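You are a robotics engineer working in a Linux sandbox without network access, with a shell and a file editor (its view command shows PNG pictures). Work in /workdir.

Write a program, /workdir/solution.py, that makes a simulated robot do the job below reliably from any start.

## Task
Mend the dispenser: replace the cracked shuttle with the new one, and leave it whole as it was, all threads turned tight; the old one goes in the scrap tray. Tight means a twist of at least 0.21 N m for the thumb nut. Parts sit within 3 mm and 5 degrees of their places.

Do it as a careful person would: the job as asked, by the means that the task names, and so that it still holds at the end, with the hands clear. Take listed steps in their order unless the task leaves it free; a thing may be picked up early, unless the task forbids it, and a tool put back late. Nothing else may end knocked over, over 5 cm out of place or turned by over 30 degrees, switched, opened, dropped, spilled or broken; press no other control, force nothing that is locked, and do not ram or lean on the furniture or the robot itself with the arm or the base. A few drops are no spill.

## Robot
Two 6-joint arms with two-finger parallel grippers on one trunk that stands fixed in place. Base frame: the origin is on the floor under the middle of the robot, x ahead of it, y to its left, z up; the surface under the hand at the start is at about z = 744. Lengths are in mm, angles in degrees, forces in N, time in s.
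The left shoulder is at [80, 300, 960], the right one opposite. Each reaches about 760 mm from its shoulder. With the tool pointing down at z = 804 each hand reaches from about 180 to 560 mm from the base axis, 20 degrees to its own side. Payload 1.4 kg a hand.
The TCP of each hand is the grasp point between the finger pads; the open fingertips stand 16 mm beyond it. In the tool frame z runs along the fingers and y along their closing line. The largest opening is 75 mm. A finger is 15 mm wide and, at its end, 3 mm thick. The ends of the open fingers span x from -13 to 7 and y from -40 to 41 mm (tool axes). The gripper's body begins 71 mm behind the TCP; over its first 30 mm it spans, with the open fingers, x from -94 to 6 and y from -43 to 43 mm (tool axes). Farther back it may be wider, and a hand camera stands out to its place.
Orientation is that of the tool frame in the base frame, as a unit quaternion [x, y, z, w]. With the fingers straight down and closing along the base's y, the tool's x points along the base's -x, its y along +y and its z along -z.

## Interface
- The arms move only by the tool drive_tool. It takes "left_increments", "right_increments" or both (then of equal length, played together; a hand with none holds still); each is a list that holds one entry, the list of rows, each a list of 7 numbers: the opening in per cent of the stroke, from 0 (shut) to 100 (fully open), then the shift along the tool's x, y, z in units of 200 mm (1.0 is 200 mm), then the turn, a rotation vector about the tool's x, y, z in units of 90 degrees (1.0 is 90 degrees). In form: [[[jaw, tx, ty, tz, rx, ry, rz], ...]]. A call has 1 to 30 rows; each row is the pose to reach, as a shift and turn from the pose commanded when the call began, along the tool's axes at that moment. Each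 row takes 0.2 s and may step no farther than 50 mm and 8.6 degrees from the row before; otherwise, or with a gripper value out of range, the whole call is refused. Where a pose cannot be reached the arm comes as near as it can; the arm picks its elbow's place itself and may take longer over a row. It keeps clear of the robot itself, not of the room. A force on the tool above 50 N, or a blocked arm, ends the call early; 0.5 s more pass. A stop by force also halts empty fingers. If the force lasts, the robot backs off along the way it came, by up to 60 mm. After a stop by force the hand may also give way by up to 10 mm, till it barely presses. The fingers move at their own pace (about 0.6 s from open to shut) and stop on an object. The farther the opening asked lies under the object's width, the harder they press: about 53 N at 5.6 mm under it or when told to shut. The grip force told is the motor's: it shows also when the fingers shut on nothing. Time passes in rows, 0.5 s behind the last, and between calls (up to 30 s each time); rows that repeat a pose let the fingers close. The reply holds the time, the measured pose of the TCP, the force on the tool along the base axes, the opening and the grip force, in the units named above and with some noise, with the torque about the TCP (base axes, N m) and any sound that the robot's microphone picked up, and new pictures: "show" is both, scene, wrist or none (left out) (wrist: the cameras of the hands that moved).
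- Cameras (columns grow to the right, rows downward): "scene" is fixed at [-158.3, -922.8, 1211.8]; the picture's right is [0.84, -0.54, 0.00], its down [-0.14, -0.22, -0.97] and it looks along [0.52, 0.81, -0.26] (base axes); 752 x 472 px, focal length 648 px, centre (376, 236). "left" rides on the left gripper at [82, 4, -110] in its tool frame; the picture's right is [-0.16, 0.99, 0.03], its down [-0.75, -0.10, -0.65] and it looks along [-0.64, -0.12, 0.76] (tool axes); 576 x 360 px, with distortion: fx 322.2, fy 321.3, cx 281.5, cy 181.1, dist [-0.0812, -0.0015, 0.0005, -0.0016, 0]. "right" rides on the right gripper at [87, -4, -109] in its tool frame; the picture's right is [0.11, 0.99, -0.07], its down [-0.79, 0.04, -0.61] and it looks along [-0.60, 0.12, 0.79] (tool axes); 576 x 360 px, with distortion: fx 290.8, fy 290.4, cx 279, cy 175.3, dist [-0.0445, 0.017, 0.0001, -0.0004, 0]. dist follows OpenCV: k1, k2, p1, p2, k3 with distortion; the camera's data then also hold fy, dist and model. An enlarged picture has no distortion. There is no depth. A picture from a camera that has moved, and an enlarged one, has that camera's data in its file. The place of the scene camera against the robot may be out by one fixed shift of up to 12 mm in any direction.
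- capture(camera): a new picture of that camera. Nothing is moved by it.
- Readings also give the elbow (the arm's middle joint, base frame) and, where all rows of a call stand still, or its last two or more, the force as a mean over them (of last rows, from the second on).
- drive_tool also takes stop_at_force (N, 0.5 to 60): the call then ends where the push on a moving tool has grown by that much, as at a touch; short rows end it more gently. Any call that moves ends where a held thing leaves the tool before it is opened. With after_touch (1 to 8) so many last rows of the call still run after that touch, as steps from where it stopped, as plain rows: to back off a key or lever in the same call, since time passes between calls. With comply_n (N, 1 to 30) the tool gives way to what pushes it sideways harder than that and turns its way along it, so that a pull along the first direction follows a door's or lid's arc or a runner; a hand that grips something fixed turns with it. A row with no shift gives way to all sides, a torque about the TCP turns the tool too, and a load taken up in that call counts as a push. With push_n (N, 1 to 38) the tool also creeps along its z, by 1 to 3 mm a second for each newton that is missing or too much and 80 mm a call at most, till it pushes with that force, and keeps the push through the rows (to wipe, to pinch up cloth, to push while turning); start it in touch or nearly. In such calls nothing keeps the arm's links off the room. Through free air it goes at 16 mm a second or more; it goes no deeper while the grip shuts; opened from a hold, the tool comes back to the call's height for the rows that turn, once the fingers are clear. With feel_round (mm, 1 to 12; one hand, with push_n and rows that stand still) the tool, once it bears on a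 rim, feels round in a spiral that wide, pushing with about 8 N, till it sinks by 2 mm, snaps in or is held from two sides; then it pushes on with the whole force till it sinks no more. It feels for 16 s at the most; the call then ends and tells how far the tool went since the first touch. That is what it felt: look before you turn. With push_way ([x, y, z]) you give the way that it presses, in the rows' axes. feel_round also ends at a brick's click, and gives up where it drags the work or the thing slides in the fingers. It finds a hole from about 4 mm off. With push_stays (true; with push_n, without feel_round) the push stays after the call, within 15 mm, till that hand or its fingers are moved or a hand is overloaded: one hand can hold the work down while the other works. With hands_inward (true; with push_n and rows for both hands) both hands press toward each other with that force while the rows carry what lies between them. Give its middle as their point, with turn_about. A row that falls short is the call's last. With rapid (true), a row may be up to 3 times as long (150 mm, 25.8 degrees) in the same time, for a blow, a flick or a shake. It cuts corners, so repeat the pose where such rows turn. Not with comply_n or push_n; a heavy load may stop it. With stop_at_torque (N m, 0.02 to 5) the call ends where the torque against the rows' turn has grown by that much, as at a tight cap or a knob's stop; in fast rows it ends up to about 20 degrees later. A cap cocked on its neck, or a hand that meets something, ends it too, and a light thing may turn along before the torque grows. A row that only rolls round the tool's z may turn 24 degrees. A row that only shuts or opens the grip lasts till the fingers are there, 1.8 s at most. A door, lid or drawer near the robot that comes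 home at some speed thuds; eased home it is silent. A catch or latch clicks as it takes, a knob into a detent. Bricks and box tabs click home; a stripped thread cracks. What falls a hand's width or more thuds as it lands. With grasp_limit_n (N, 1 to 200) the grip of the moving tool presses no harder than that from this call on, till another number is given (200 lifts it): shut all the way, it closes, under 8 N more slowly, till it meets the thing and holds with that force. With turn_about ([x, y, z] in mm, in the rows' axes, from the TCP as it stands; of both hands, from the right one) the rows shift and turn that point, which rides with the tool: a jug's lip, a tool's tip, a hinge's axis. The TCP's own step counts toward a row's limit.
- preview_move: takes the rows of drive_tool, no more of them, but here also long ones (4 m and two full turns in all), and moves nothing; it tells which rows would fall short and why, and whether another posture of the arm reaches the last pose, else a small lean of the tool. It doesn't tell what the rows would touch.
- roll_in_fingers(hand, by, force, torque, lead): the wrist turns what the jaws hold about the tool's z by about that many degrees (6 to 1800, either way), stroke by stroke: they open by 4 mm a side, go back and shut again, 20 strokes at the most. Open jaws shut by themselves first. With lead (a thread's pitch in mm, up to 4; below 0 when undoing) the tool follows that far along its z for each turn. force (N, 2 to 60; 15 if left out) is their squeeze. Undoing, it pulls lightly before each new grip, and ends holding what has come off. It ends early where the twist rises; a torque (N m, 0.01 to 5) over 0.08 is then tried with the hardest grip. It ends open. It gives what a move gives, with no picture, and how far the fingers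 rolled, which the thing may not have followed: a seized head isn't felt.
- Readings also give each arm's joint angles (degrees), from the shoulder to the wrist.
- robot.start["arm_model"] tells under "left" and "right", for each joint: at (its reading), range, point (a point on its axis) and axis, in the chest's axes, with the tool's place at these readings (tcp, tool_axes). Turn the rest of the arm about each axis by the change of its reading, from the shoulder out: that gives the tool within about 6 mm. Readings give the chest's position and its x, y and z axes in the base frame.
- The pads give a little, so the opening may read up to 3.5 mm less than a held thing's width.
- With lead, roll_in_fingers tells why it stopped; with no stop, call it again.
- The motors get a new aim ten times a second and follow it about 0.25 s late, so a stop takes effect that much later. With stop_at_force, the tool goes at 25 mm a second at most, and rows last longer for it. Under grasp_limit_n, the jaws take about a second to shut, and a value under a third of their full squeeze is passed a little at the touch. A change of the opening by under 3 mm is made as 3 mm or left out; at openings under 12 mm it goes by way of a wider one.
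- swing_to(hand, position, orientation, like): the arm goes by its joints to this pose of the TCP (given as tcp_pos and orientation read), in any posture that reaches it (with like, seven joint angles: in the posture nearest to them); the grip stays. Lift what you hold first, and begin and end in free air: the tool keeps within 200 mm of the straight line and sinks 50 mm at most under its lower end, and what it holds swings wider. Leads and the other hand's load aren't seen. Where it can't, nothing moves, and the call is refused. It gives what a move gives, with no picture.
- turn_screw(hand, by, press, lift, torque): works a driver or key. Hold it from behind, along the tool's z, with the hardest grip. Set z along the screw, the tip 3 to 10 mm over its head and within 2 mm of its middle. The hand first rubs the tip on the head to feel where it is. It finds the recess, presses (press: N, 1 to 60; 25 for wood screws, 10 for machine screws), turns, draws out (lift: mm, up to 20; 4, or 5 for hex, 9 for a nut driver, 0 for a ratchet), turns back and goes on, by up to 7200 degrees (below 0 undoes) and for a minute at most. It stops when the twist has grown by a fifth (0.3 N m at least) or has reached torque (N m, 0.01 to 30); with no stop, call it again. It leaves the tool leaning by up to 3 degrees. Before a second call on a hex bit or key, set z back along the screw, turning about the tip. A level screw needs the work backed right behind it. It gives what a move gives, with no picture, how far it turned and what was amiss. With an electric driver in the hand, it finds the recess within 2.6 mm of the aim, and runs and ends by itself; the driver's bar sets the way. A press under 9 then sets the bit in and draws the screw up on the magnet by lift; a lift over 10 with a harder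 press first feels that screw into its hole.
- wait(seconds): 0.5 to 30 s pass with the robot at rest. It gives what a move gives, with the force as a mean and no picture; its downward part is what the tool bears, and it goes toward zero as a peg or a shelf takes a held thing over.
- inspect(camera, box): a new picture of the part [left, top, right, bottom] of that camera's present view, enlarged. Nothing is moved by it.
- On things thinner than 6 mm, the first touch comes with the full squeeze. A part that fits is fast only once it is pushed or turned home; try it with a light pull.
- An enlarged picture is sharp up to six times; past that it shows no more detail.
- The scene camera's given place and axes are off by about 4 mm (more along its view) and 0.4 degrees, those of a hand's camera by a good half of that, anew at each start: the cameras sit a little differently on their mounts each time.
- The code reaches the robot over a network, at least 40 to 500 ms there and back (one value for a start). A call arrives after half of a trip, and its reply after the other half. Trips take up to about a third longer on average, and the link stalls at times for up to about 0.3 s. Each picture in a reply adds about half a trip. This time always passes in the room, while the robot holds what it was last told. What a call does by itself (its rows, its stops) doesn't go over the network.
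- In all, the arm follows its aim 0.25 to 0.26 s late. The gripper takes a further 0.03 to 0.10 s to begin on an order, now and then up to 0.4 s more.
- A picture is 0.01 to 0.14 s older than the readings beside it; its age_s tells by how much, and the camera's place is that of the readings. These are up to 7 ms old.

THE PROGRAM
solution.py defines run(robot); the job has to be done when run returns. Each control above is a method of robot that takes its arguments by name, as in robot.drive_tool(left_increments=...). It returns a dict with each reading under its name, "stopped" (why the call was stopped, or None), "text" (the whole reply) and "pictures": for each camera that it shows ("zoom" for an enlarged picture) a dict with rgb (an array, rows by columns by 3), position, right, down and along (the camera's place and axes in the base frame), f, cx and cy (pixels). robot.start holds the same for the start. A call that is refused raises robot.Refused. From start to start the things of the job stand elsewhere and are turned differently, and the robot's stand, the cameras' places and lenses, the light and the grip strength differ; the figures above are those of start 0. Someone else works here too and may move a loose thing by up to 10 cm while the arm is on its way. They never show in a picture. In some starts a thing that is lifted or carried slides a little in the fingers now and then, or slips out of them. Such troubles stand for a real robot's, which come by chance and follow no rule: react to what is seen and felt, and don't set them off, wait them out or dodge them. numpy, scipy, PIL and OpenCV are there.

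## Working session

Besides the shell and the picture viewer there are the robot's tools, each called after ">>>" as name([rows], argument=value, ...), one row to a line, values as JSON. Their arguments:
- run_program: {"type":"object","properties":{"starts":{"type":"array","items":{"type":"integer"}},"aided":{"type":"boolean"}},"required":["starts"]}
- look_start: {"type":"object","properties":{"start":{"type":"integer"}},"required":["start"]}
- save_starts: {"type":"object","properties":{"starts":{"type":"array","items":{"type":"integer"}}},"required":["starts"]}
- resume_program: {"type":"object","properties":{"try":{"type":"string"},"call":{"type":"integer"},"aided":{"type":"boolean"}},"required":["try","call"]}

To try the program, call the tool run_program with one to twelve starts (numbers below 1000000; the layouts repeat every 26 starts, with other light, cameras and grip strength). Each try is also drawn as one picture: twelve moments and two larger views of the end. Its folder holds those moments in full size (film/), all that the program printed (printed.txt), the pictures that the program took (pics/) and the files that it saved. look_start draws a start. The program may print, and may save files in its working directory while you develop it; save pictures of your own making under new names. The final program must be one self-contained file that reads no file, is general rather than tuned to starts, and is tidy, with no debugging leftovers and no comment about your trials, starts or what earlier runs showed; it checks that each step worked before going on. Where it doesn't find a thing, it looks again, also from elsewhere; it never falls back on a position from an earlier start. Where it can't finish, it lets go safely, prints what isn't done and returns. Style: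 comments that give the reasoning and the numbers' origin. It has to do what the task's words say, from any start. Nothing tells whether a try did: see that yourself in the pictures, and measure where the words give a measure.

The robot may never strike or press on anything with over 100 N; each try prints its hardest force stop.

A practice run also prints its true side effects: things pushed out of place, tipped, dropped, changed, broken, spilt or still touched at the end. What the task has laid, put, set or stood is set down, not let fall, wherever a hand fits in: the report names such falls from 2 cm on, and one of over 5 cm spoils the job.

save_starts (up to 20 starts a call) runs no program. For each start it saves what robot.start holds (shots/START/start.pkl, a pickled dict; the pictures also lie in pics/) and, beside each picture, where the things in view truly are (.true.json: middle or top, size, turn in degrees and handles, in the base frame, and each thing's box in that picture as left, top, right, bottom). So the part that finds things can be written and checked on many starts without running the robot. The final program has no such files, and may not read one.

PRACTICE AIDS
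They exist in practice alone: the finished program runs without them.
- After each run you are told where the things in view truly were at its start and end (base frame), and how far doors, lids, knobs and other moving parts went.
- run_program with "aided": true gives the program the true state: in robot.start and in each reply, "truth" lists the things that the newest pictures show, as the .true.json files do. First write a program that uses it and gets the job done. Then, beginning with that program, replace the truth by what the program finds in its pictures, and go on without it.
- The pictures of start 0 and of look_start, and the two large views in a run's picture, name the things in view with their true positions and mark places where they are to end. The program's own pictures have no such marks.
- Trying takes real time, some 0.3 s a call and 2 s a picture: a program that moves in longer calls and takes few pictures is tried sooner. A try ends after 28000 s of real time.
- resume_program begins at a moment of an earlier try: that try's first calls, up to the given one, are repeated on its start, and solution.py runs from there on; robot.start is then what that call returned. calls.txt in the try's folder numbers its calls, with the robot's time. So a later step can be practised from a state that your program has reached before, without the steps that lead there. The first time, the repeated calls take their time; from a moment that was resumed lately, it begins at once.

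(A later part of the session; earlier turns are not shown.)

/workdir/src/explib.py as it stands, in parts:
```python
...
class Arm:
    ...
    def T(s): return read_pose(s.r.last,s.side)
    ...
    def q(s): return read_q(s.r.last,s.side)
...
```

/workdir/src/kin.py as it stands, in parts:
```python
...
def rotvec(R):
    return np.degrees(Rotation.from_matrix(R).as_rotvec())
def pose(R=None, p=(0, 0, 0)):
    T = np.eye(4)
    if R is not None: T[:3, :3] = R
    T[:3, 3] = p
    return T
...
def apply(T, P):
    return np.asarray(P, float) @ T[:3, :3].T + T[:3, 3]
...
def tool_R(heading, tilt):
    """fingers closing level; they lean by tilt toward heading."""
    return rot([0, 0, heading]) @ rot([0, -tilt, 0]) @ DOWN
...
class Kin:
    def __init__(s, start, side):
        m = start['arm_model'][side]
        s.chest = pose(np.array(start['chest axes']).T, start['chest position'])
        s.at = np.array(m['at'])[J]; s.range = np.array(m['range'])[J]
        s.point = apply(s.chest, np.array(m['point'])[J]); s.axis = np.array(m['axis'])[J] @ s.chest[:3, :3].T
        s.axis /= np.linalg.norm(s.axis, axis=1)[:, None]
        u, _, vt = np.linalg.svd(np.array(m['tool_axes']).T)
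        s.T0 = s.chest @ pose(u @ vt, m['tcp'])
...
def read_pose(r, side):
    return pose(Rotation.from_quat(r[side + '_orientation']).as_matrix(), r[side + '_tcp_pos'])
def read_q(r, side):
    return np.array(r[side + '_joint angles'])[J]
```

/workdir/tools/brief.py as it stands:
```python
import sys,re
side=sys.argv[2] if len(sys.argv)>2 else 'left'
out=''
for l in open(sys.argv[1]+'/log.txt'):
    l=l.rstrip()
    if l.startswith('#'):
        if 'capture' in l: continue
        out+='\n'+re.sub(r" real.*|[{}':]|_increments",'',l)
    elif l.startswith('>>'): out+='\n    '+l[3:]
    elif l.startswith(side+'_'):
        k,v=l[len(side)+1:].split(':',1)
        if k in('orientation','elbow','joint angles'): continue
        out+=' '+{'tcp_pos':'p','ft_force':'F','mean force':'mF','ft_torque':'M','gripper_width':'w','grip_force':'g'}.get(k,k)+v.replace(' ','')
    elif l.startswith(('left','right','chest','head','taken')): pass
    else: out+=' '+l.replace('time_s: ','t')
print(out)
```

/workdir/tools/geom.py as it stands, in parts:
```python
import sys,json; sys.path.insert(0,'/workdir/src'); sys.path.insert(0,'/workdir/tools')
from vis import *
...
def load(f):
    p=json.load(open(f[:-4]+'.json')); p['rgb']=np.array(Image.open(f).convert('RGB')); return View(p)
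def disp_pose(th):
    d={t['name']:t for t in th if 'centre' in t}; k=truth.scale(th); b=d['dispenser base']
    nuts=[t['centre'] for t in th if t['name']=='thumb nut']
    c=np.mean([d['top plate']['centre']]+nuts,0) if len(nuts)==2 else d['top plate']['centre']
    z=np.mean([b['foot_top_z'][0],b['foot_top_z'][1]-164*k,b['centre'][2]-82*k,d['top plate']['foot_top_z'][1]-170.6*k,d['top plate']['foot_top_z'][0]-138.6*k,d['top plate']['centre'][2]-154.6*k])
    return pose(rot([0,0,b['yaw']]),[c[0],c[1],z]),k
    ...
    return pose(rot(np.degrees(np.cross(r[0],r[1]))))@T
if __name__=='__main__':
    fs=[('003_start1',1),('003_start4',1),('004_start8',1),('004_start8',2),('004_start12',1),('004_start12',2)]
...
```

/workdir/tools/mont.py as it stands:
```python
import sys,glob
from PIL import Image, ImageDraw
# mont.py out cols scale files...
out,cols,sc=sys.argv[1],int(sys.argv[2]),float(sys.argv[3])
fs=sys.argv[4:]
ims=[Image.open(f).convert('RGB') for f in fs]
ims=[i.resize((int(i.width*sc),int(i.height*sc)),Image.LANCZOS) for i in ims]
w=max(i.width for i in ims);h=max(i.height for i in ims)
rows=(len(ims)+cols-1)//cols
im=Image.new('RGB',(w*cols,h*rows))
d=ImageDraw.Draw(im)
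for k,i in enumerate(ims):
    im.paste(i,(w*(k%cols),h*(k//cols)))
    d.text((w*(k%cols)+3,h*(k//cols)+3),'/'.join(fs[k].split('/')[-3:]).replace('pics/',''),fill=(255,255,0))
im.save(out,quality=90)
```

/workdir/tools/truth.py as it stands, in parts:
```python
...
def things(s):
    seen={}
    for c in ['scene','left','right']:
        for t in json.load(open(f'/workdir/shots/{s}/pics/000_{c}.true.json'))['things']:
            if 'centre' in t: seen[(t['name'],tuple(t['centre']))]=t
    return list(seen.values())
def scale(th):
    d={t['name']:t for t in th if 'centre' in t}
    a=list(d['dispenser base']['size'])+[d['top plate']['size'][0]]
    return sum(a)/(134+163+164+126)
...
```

```bash
cd /workdir && python3 tools/brief.py runs/007_start23 | tail -n +12 | cut -c1-420
```

```text
    err [-1.44 -1.14 -5.23] [0.18 0.57 0.14]
#9 drive_tool left 1 t8.5 p[475.4,230.2,883.6] F[-8.7,0.6,-0.4] M[0.06,-0.07,-0.03] w75.0 g0.1
    look 0.66 694 dp [-0.94 -0.1   0.93] dR [-0.53 -1.75  0.49] tcp in obj [ -1.1   -0.87 138.57]
    err [ 0.87 -1.1   1.29] [-0.14  0.09  0.05]
#11 drive_tool left 4 t10.4 p[476.3,229.2,882.9] F[0.5,0.5,0.1] mF[-1.22,0.53,0.4] M[-0.14,-0.61,-0.02] w48.0 g55.9
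#12 drive_tool left 4 t11.8 p[475.1,228.9,883.6] F[-10.1,3.0,-8.4] mF[-10.12,2.69,-9.56] M[-0.05,-0.46,0.06] w48.0 g56.1
    [('dispenser base', [470.0, 229.0, 823.0], -90.0, 0)]
#14 drive_tool left 4 t13.2 p[476.4,228.6,886.1] F[-3.2,1.1,-11.5] mF[-4.15,1.68,-12.28] M[-0.04,-0.22,0.14] w48.0 g55.6
    [('dispenser base', [470.0, 228.0, 825.0], -90.0, 2)]
#16 drive_tool left 4 t14.7 p[469.3,228.8,889.8] F[-5.3,2.3,-15.6] mF[-9.1,2.11,-16.81] M[-0.02,-0.02,0.08] w48.0 g56.5
    [('dispenser base', [460.0, 228.0, 828.0], -90.0, 4)]
#18 drive_tool left 4 t16.1 p[466.7,228.4,896.2] F[-4.5,0.8,-17.6] mF[-10.28,2.28,-18.73] M[0.08,0.12,0.01] w48.0 g55.9
    [('dispenser base', [455.0, 228.0, 834.0], -90.0, 6)]
#20 drive_tool left 4 t17.5 p[471.0,227.0,907.6] F[-2.5,0.9,-16.9] mF[-6.35,1.63,-18.51] M[0.11,0.03,-0.02] w48.0 g56.0
    [('dispenser base', [460.0, 226.0, 846.0], -90.0, 6)]
#22 drive_tool left 18 t21.8 p[463.3,228.5,886.3] F[0.7,-0.4,3.7] mF[1.54,-0.46,4.63] M[-0.04,-0.59,-0.1] w48.0 g56.0
    [('dispenser base', [453.0, 227.0, 827.0], -90.0, 3)]
#24 drive_tool left 4 t23.8 p[460.9,228.4,885.5] F[-0.1,-0.1,-0.5] mF[-1.18,-0.1,-0.44] M[0.0,0.09,-0.01] w75.0 g0.0
#25 drive_tool left 2 t24.8 p[474.7,227.2,926.6] F[-5.3,1.8,-2.1] M[0.0,-0.1,0.01] w75.0 g0.2
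    look 0.71 548 dp [-1.1  -0.34 -0.21] dR [-0.72 -1.79  0.77] tcp in obj [  0.14  19.26 180.43]
#28 drive_tool left 4 t26.4 p[454.8,271.7,926.2] F[9.1,-2.7,2.4] M[-0.05,0.07,-0.06] w40.9 g0.1
    look 0.65 844 dp [-1.47 -1.89 -0.65] dR [-0.74 -1.77  0.6 ] tcp in obj [-42.81  -1.   179.6 ]
    err [1.   4.13 1.64] [ 0.11 -0.31  0.76]
#30 drive_tool left 1 t27.3 p[454.9,276.0,926.1] F[6.1,-0.9,0.6] M[-0.06,0.01,0.03] w40.9 g0.0
    look 0.64 858 dp [-1.58 -1.87 -0.86] dR [-0.66 -1.78  0.61] tcp in obj [-47.13  -1.01 179.29]
    err [ 1.01 -0.19  1.95] [ 0.18 -0.11 -0.14]
#32 drive_tool left 3 t28.7 p[457.2,275.5,912.0] F[-1.4,0.0,1.9] M[0.0,0.06,-0.03] w40.9 g0.0
    look 0.62 874 dp [-1.62 -1.39  0.66] dR [-0.62 -1.88  0.68] tcp in obj [-47.11   1.25 166.7 ]
    err [-1.25 -0.17 -5.46] [ 0.17  0.65 -0.22]
#34 drive_tool left 1 t29.6 p[455.4,275.3,904.8] F[-2.8,0.9,0.0] M[-0.03,0.0,-0.05] w40.9 g0.0
    look 0.64 883 dp [-1.25 -0.82  0.02] dR [-0.61 -1.89  0.73] tcp in obj [-47.48  -0.18 158.87]
    err [ 0.18 -0.55  2.37] [-0.01 -0.19 -0.1 ]
#36 drive_tool left 1 t30.6 p[455.2,276.0,905.3] F[3.5,-0.4,0.4] M[0.03,0.0,0.03] w40.9 g0.2
    look 0.63 877 dp [-1.35 -1.17 -0.29] dR [-0.58 -1.83  0.73] tcp in obj [-47.83  -0.49 159.05]
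    err [ 0.49 -0.9   2.19] [ 0.06 -0.32 -0.11]
#38 drive_tool left 1 t31.6 p[455.7,275.0,905.6] F[3.9,-0.2,0.7] M[-0.01,0.02,0.0] w40.9 g0.0
    look 0.63 888 dp [-1.32 -0.47 -0.17] dR [-0.65 -1.83  0.82] tcp in obj [-47.53   0.04 159.48]
    err [-0.04 -0.6   1.76] [ 0.09 -0.16  0.22]
#40 drive_tool left 1 t32.5 p[455.6,274.9,905.7] F[1.0,-0.7,-0.4] M[-0.01,0.03,0.01] w40.9 g0.1
    look 0.63 880 dp [-1.26 -0.29 -0.19] dR [-0.63 -1.85  0.84] tcp in obj [-47.61   0.01 159.55]
    err [-0.01 -0.68  1.69] [ 0.07 -0.13  0.19]
    [('thumb nut', [455.0, 274.0, 896.0], -90.0, 0), ('thumb nut', [454.0, 180.0, 896.0], -90.0, 0)]
#43 roll_in_fingers hand left, by -360, force 30, torque 1, lead -1 t70.0 p[452.0,277.0,902.9] F[0.1,-1.3,0.3] M[0.02,-0.01,0.0] w22.3 g27.8 fingers rolled: -173.0 strokes: 5 stopped: the arm has no room for the strokes
    [('dispenser base', [449.0, 227.0, 823.0], -90.0, 0), ('thumb nut', [454.0, 274.0, 897.0], 80.0, 0), ('thumb nut', [454.0, 180.0, 896.0], -90.0, 0)]
    look 0.66 326 dp [0.55 0.89 2.08] dR [-0.2  -2.15  0.49] tcp in obj [-50.89  -1.78 159.03]
#46 roll_in_fingers hand left, by -360, force 30, torque 1, lead -1 t92.5 p[450.6,279.1,903.0] F[1.6,0.3,0.7] M[0.01,0.09,-0.02] w22.0 g28.0 fingers rolled: -3.0 strokes: 3 stopped: the arm has no room for the strokes
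    [('dispenser base', [449.0, 227.0, 823.0], -90.0, 0), ('thumb nut', [454.0, 274.0, 897.0], 80.0, 0), ('thumb nut', [454.0, 180.0, 896.0], -90.0, 0)]
    look 0.65 310 dp [0.95 0.71 2.65] dR [-0.07 -1.85  0.17] tcp in obj [-52.81  -2.79 159.69]
#49 roll_in_fingers hand left, by -360, force 30, torque 1, lead -1 t115.4 p[449.6,280.7,902.7] F[1.0,-0.8,0.0] M[0.14,-0.13,-0.01] w21.4 g27.1 fingers rolled: -3.0 strokes: 3 stopped: the arm has no room for the strokes
    [('dispenser base', [449.0, 227.0, 823.0], -90.0, 0), ('thumb nut', [455.0, 274.0, 897.0], 80.0, 0), ('thumb nut', [454.0, 180.0, 896.0], -90.0, 0)]
    look 0.67 305 dp [0.62 0.92 2.62] dR [-0.18 -2.08  0.43] tcp in obj [-54.62  -4.11 159.37]
#52 roll_in_fingers hand left, by -360, force 30, torque 1, lead -1 t152.5 p[426.9,289.3,896.5] F[-0.6,0.0,-1.4] mF[0.18,0.21,0.28] M[0.02,0.01,-0.02] w0.0 g43.2 fingers rolled: -2.0 strokes: 2 stopped: the grip shut on nothing
    [('dispenser base', [449.0, 227.0, 823.0], -90.0, 0), ('thumb nut', [455.0, 274.0, 897.0], 79.0, 0), ('thumb nut', [454.0, 180.0, 896.0], -90.0, 0)]
    look 0.54 231 dp [-0.64  2.19  0.96] dR [ 0.17 -2.47  1.21] tcp in obj [-64.49 -28.07 151.5 ]
```

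>>> save_starts(starts=[26,52,38,64,35,61,40,66])

```text
shots/26: start.pkl, pics/000_scene.true.json, pics/000_right.true.json, pics/000_left.true.json
shots/52: start.pkl, pics/000_scene.true.json, pics/000_right.true.json, pics/000_left.true.json
shots/38: start.pkl, pics/000_scene.true.json, pics/000_right.true.json, pics/000_left.true.json
shots/64: start.pkl, pics/000_scene.true.json, pics/000_right.true.json, pics/000_left.true.json
shots/35: start.pkl, pics/000_scene.true.json, pics/000_right.true.json, pics/000_left.true.json
shots/61: start.pkl, pics/000_scene.true.json, pics/000_right.true.json, pics/000_left.true.json
shots/40: start.pkl, pics/000_scene.true.json, pics/000_right.true.json, pics/000_left.true.json
shots/66: start.pkl, pics/000_scene.true.json, pics/000_right.true.json, pics/000_left.true.json
```

```bash
cd /workdir/tools && python3 - <<'E'
import truth,pickle
for s in [0,26,52,12,38,64,9,35,61,14,40,66]:
    th=truth.things(s); d={t['name']:t for t in th}
    print(s,round(truth.scale(th),3),*[(d[n]['centre'],d[n]['yaw'],d[n]['tilt']) for n in('top plate','shuttle','scrap tray') if n in d],pickle.load(open(f'/workdir/shots/{s}/start.pkl','rb'))['pictures']['scene']['position'])
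E
cd .. ; python3 tools/mont.py /tmp/a.jpg 3 .85 shots/{9,12,13,14,15,18,20,21,24}/pics/000_scene.png
```

```text
0 1.036 ([524.0, 210.0, 905.0], -48.0, 0) ([540.0, 14.0, 760.0], 43.0, 0) ([512.0, -153.0, 760.0], -87.0, 0) [-158.3 -922.8 1211.8]
26 1.036 ([524.0, 210.0, 905.0], -48.0, 0) ([540.0, 14.0, 760.0], 43.0, 0) ([512.0, -153.0, 760.0], -87.0, 0) [-161.  -928.3 1196.2]
52 1.036 ([524.0, 210.0, 905.0], -48.0, 0) ([540.0, 14.0, 760.0], 43.0, 0) ([512.0, -153.0, 760.0], -87.0, 0) [  18.7   19.4 1472.9]
12 0.944 ([410.0, 290.0, 880.0], -101.0, 0) ([353.0, 110.0, 748.0], 133.0, 0) ([399.0, -139.0, 750.0], -106.0, 0) [ -44.   755.6 1085.6]
38 0.944 ([410.0, 290.0, 880.0], -101.0, 0) ([353.0, 110.0, 748.0], 133.0, 0) ([399.0, -139.0, 750.0], -106.0, 0) [ 144.1 -191.4 1731.1]
64 0.944 ([410.0, 290.0, 880.0], -101.0, 0) ([353.0, 110.0, 748.0], 133.0, 0) ([399.0, -139.0, 750.0], -106.0, 0) [  10.6 -696.6 1823.2]
9 0.983 ([462.0, 260.0, 901.0], -4.0, 0) ([582.0, 75.0, 764.0], -7.0, 0) ([425.0, 19.0, 763.0], -104.0, 0) [-196.2 1243.3 1751.4]
35 0.983 ([462.0, 260.0, 901.0], -4.0, 0) ([582.0, 75.0, 764.0], -7.0, 0) ([425.0, 19.0, 763.0], -104.0, 0) [  98.8 -688.2 1856.4]
61 0.983 ([462.0, 260.0, 901.0], -4.0, 0) ([582.0, 75.0, 764.0], -7.0, 0) ([425.0, 19.0, 763.0], -104.0, 0) [ 160.7 -407.  1631.6]
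14 1.02 ([458.0, 234.0, 899.0], -174.0, 0) ([416.0, 52.0, 757.0], 97.0, 0) ([458.0, -101.0, 756.0], -110.0, 0) [ 189.7 -128.8 1703.8]
40 1.02 ([458.0, 234.0, 899.0], -174.0, 0) ([416.0, 52.0, 757.0], 97.0, 0) ([458.0, -101.0, 756.0], -110.0, 0) [-116.  -513.3 1822.1]
66 1.02 ([458.0, 234.0, 899.0], -174.0, 0) ([416.0, 52.0, 757.0], 97.0, 0) ([458.0, -101.0, 756.0], -110.0, 0) [  52.5 -365.8 1552.7]
```

View /tmp/a.jpg

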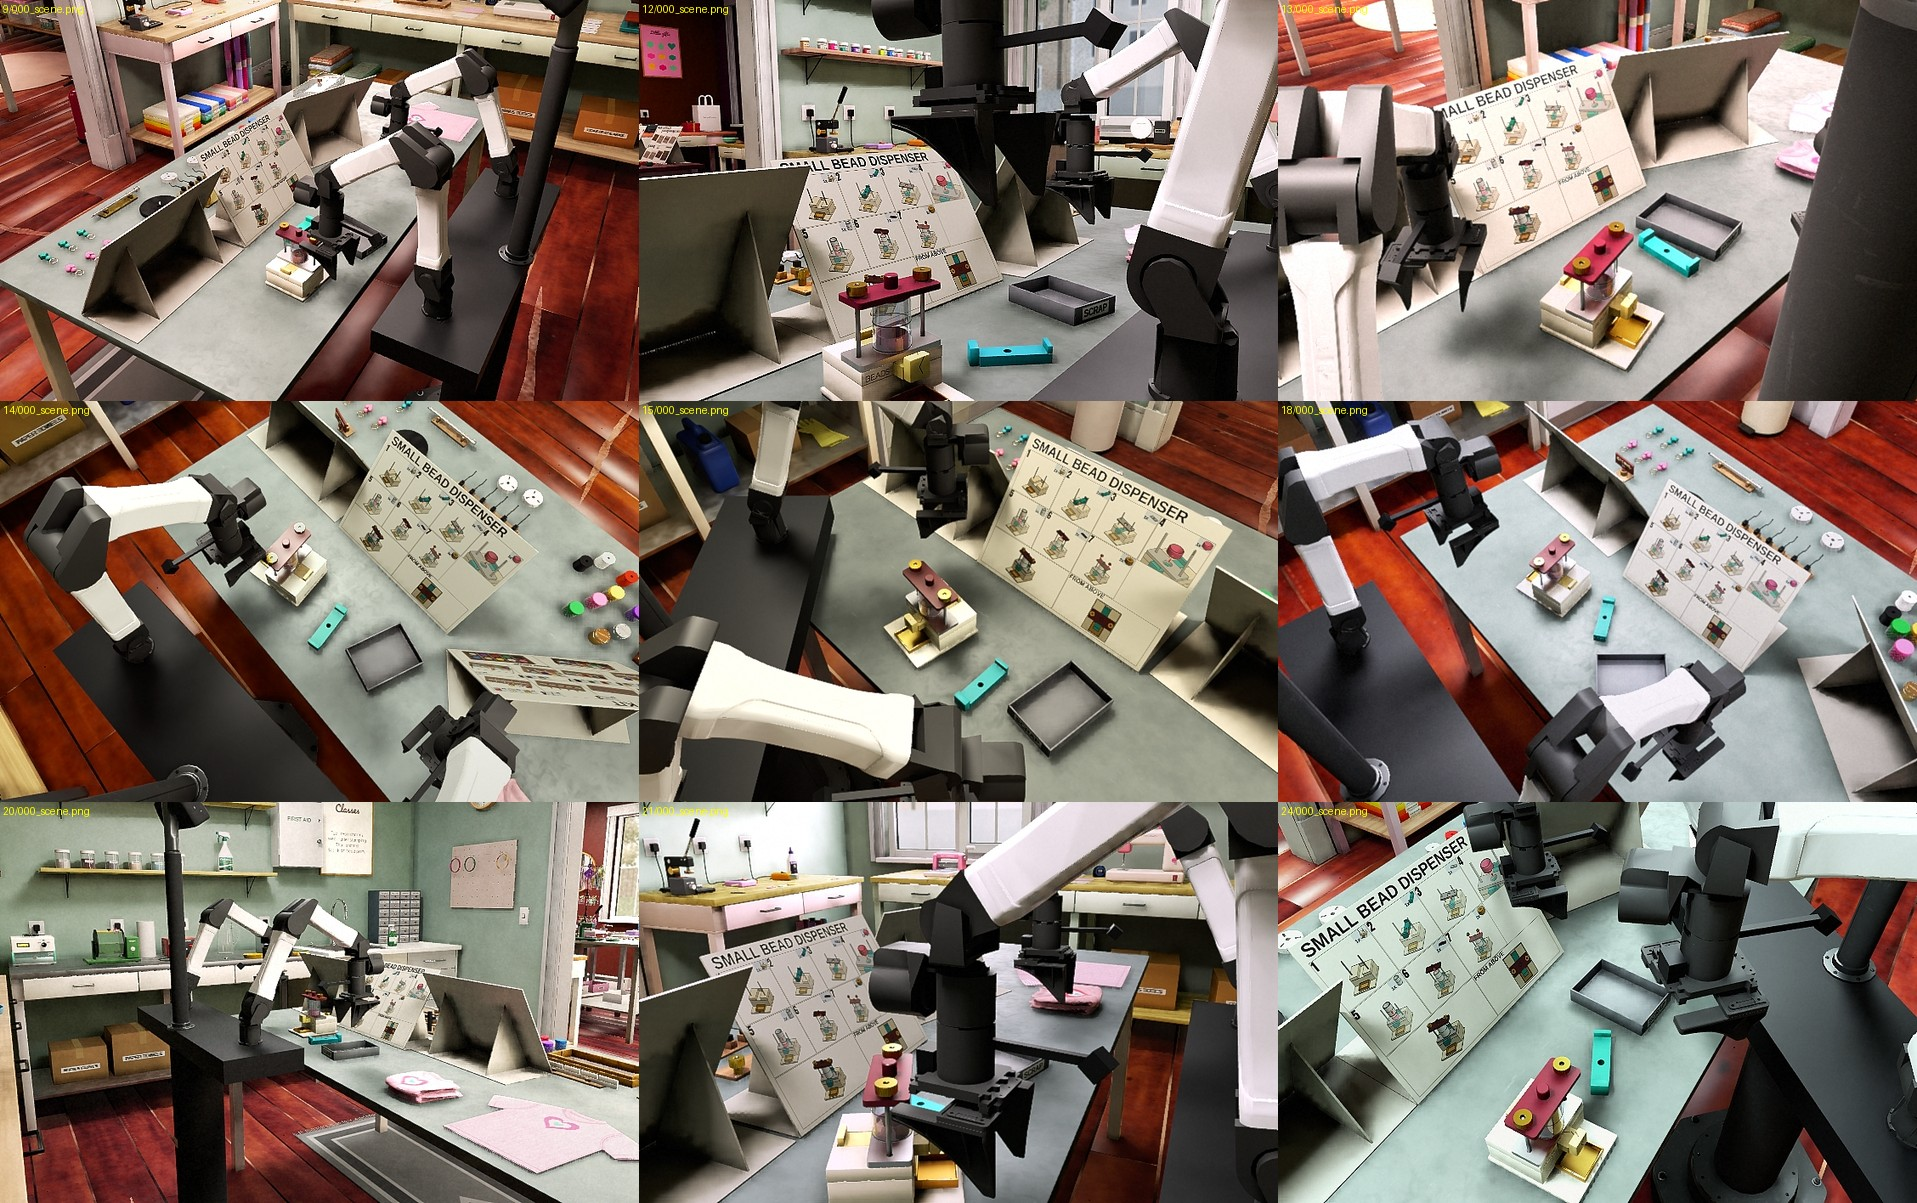

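```bash
cd /workdir/tools && cat > ak.py <<'E'
import sys; sys.path.insert(0,'/workdir/src')
from kin import *
import math
UP,FORE,LINK,HAND,OFF=264.,252.3,74.,166.3,44.
LIM=np.array([[-148,148],[-88,118],[2,175],[-88,88],[-88,88],[-118,118]])
def Ry(a): c,s=math.cos(a),math.sin(a); return np.array([[c,0,s],[0,1,0],[-s,0,c]])
def Rz(a): c,s=math.cos(a),math.sin(a); return np.array([[c,-s,0],[s,c,0],[0,0,1]])
def Rx(a): c,s=math.cos(a),math.sin(a); return np.array([[1,0,0],[0,c,-s],[0,s,c]])
def fk(y0,q,full=False):
    a=np.radians(q); R=Rz(a[0]); S=np.array([60,y0,960.])+20*R[:,0]
    R=R@Ry(a[1]); E=S+UP*R[:,2]; R=R@Ry(a[2]); K=E+FORE*R[:,2]; R=R@Ry(a[3]); W=K+LINK*R[:,2]
    R=R@Rx(a[4])@Rz(a[5]); T=pose(R,W+R@[OFF,0,HAND])
    return (T,S,E,K,W) if full else T
def ik(y0,T):
    W=T[:3,3]-T[:3,:3]@[OFF,0,HAND]-[60,y0,960]; az=math.atan2(W[1],W[0]); R=Rz(-az)@T[:3,:3]
    pitch=math.atan2(R[0,2],R[2,2])%(2*math.pi); yaw=math.asin(-R[1,2]*.9999999); roll=math.atan2(R[1,0],R[1,1])
    r=math.hypot(W[0],W[1])-20-LINK*math.sin(pitch); z=W[2]-LINK*math.cos(pitch)
    c=(r*r+z*z-UP**2-FORE**2)/(2*UP*FORE); el=math.acos(max(c,-1)) if c<1 else -math.sqrt(2*(c-1))
    sh=math.atan2(r,z)-math.atan2(FORE*math.sin(el),UP+FORE*math.cos(el))
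    return np.degrees([az,sh,el,pitch-sh-el,yaw,roll])
def margin(q):
    m=np.minimum(q-LIM[:,0],LIM[:,1]-q); m[2]=min((q[2]-15)/2,165-q[2]); return m.min()
if __name__=='__main__':
    import pickle,truth
    from geom import disp_pose
    np.set_printoptions(precision=1,suppress=True,linewidth=200)
    A=[]
    for s in range(26):
        d=pickle.load(open(f'/workdir/shots/{s}/start.pkl','rb'))
        for side,y0 in(('left',300),('right',-300)):
            m=d['arm_model'][side]; P=np.array(m['point']); ax=np.array(m['axis']); R=np.array(m['tool_axes']).T
            W=P[5]+ax[5]*((P[6]-P[5])@ax[5]); A.append(np.r_[np.linalg.norm(P[3]-P[1]),np.linalg.norm(P[4]-P[3]),np.linalg.norm(W-P[4]),R.T@(m['tcp']-W),d['chest position']])
            if s==6: print(ik(y0,read_pose(d,side)),read_q(d,side))
    print(np.round(np.mean(A,0),2).tolist())
    for s in range(26):
        O,k=disp_pose(truth.things(s)); yaw=rotvec(O[:3,:3])[2]; out=f'{s:2d} {O[:2,3].round()} {yaw:5.0f}'
        for side,y0 in(('L',300),('R',-300)):
            best=max((min(margin(ik(y0,O@pose(tool_R(0 if e<0 else 180,t),[e*(63-(66-75*np.cos(np.radians(t)))/np.sin(np.radians(t)))*k,0,(80+dz)*k]))) for dz in(0,15)),e,t) for e in(1,-1) for t in (45,50,55,60,65,70))
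            b2=max((min(margin(ik(y0,O@pose(tool_R(90,t),[0,y*k,72*k]))) for y in(-85,-155)),t) for t in range(15,71,5))
            b3=max((min(margin(ik(y0,O@pose(tool_R(h,t),[0,y*k,72*k]))) for y in(-85,-155)),h,t) for t in range(-20,71,5) for h in(0,180))
            out+=f' | {side} hold {best[0]:4.0f} {best[1]:2d} {best[2]} sides {b2[0]:4.0f} {b2[1]} faces {b3[0]:4.0f} {b3[1]:3d} {b3[2]:3d}'
        for e in(-1,1):
            r=[sum(margin(ik(300,pose(tool_R(h,t),apply(O,[e*50*k,0,170*k]))))>5 for h in range(-180,180,5))*5 for t in(0,15,25,35)]; out+=f' n{r}'.replace('np.int64','').replace('(','').replace(')','')
        print(out)
E
python3 ak.py
```

```text
[-26.7   9.5  69.4 101.   -0.4 -26.8] [26.7  9.4 83.2 87.2 90.4 26.8]
[ 39.5   8.4  70.8 100.8   0.2  39.4] [39.5  8.5 84.4 87.1 90.1 39.4]
[264.0, 252.24, 74.0, 44.0, 0.0, 166.3, 0.02, -0.02, 959.97]
 0 [524. 210.]   -48 | L hold   46 -1 55 sides   37 40 faces   46   0  40 | R hold  -68  1 45 sides   36 70 faces  -42   0 -20 n[0, 140, 155, 160] n[0, 0, 105, 125]
 1 [511. 146.]   -97 | L hold   10 -1 45 sides   43 25 faces   34   0  35 | R hold   25  1 70 sides   20 70 faces   34 180  70 n[0, 125, 150, 155] n[0, 95, 135, 145]
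 2 [539. 142.]  -127 | L hold   20  1 65 sides   44 40 faces   36 180  50 | R hold   31  1 70 sides  -53 15 faces   29 180  70 n[0, 0, 110, 130] n[0, 75, 130, 145]
 3 [537. 182.]   -73 | L hold   32 -1 55 sides   45 40 faces   44   0  50 | R hold  -30  1 70 sides   31 70 faces   16 180  70 n[0, 125, 150, 155] n[0, 0, 110, 135]
 4 [471. 188.]   -77 | L hold   39 -1 50 sides   45 20 faces   44   0  20 | R hold   13  1 70 sides   32 70 faces   30 180  70 n[75, 180, 175, 170] n[0, 130, 150, 155]
 5 [489. 248.]  -143 | L hold   47  1 50 sides   46 40 faces   46 180  30 | R hold   21  1 70 sides  -78 15 faces  -23 180  70 n[0, 120, 150, 150] n[105, 190, 180, 170]
 6 [541.  97.]   -64 | L hold   40 -1 60 sides   35 50 faces   45   0  55 | R hold  -41  1 55 sides   42 65 faces    7 180  60 n[0, 105, 140, 150] n[0, 0, 0, 100]
 7 [537. 144.]   -91 | L hold   14 -1 60 sides   43 35 faces   37   0  50 | R hold   17  1 70 sides   26 70 faces   31 180  70 n[0, 50, 125, 140] n[0, 0, 100, 125]
 8 [458. 184.]   -63 | L hold   47 -1 45 sides   47 35 faces   45   0  25 | R hold  -23  1 70 sides   42 70 faces   22 180  65 n[100, 185, 175, 170] n[0, 120, 145, 155]
 9 [462. 260.]    -4 | L hold   34 -1 45 sides    5 15 faces   47   0  45 | R hold  -29 -1 70 sides   27 70 faces   16   0  70 n[240, 205, 185, 175] n[0, 125, 145, 155]
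10 [508.  85.]  -113 | L hold  -21 -1 45 sides   44 30 faces   23 180  -5 | R hold   38  1 70 sides   -3 45 faces   42 180  70 n[0, 0, 115, 135] n[0, 0, 115, 135]
11 [518. 180.]  -110 | L hold   -4  1 45 sides   43 25 faces   28   0 -15 | R hold   26  1 70 sides  -41 45 faces   30 180  70 n[0, 60, 130, 140] n[0, 85, 135, 145]
12 [410. 290.]  -101 | L hold   12  1 45 sides   28 15 faces   37 180  -5 | R hold   22  1 70 sides  -48 35 faces   24 180  70 n[240, 225, 205, 185] n[240, 225, 205, 190]
13 [468.  61.]   -35 | L hold   49 -1 45 sides    2 15 faces   48   0  60 | R hold  -23 -1 45 sides   43 45 faces   27   0  55 n[0, 145, 155, 160] n[0, 0, 95, 125]
14 [458. 234.]  -174 | L hold   35  1 45 sides   20 15 faces   49 180  35 | R hold   11  1 70 sides  -91 15 faces  -50 180  70 n[0, 130, 150, 150] n[240, 210, 190, 180]
15 [409. 119.]   -54 | L hold   38 -1 45 sides   31 15 faces   47   0  25 | R hold  -17  1 50 sides   44 45 faces   27 180  55 n[240, 215, 195, 180] n[0, 155, 165, 165]
16 [527. 198.]   -61 | L hold   40 -1 55 sides   44 45 faces   45   0  40 | R hold  -45  1 70 sides   34 70 faces  -18 180  70 n[0, 150, 160, 160] n[0, 0, 115, 135]
17 [440.  76.]  -106 | L hold   17 -1 45 sides   43 15 faces   40   0  30 | R hold   45  1 70 sides   19 40 faces   47 180  60 n[0, 145, 160, 160] n[0, 120, 145, 150]
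18 [530. 226.]  -165 | L hold   49  1 55 sides   22 20 faces   47 180  45 | R hold   10  1 70 sides  -89 15 faces  -44 180  70 n[0, 0, 110, 135] n[30, 165, 170, 165]
19 [536. 146.]   -85 | L hold   25 -1 60 sides   45 40 faces   39   0  50 | R hold   10  1 70 sides   29 70 faces   27 180  70 n[0, 90, 135, 150] n[0, 0, 105, 130]
20 [535. 122.]   -93 | L hold   16 -1 65 sides   44 35 faces   35   0  50 | R hold   21  1 70 sides   26 70 faces   33 180  70 n[0, 65, 135, 145] n[0, 0, 105, 130]
21 [490. 221.]   -62 | L hold   42 -1 50 sides   47 40 faces   45   0  30 | R hold  -38  1 70 sides   34 70 faces   10 180  70 n[0, 155, 165, 165] n[0, 75, 135, 145]
22 [517. 138.]  -101 | L hold    0 -1 45 sides   43 30 faces   29 180 -20 | R hold   27  1 70 sides   15 70 faces   35 180  70 n[0, 85, 135, 145] n[0, 45, 125, 145]
23 [475. 229.]   -90 | L hold   13 -1 45 sides   44 15 faces   36   0  20 | R hold   17  1 70 sides   10 70 faces   27 180  70 n[70, 180, 170, 170] n[20, 165, 165, 165]
24 [526. 113.]  -136 | L hold   26  1 60 sides   45 40 faces   40 180  50 | R hold   36  1 70 sides  -53 15 faces   30 180  70 n[0, 0, 110, 130] n[0, 100, 140, 150]
25 [502. 144.]  -112 | L hold   -5  1 45 sides   42 25 faces   29   0  -5 | R hold   33  1 70 sides  -33 35 faces   36 180  70 n[0, 110, 145, 150] n[0, 120, 145, 155]
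```

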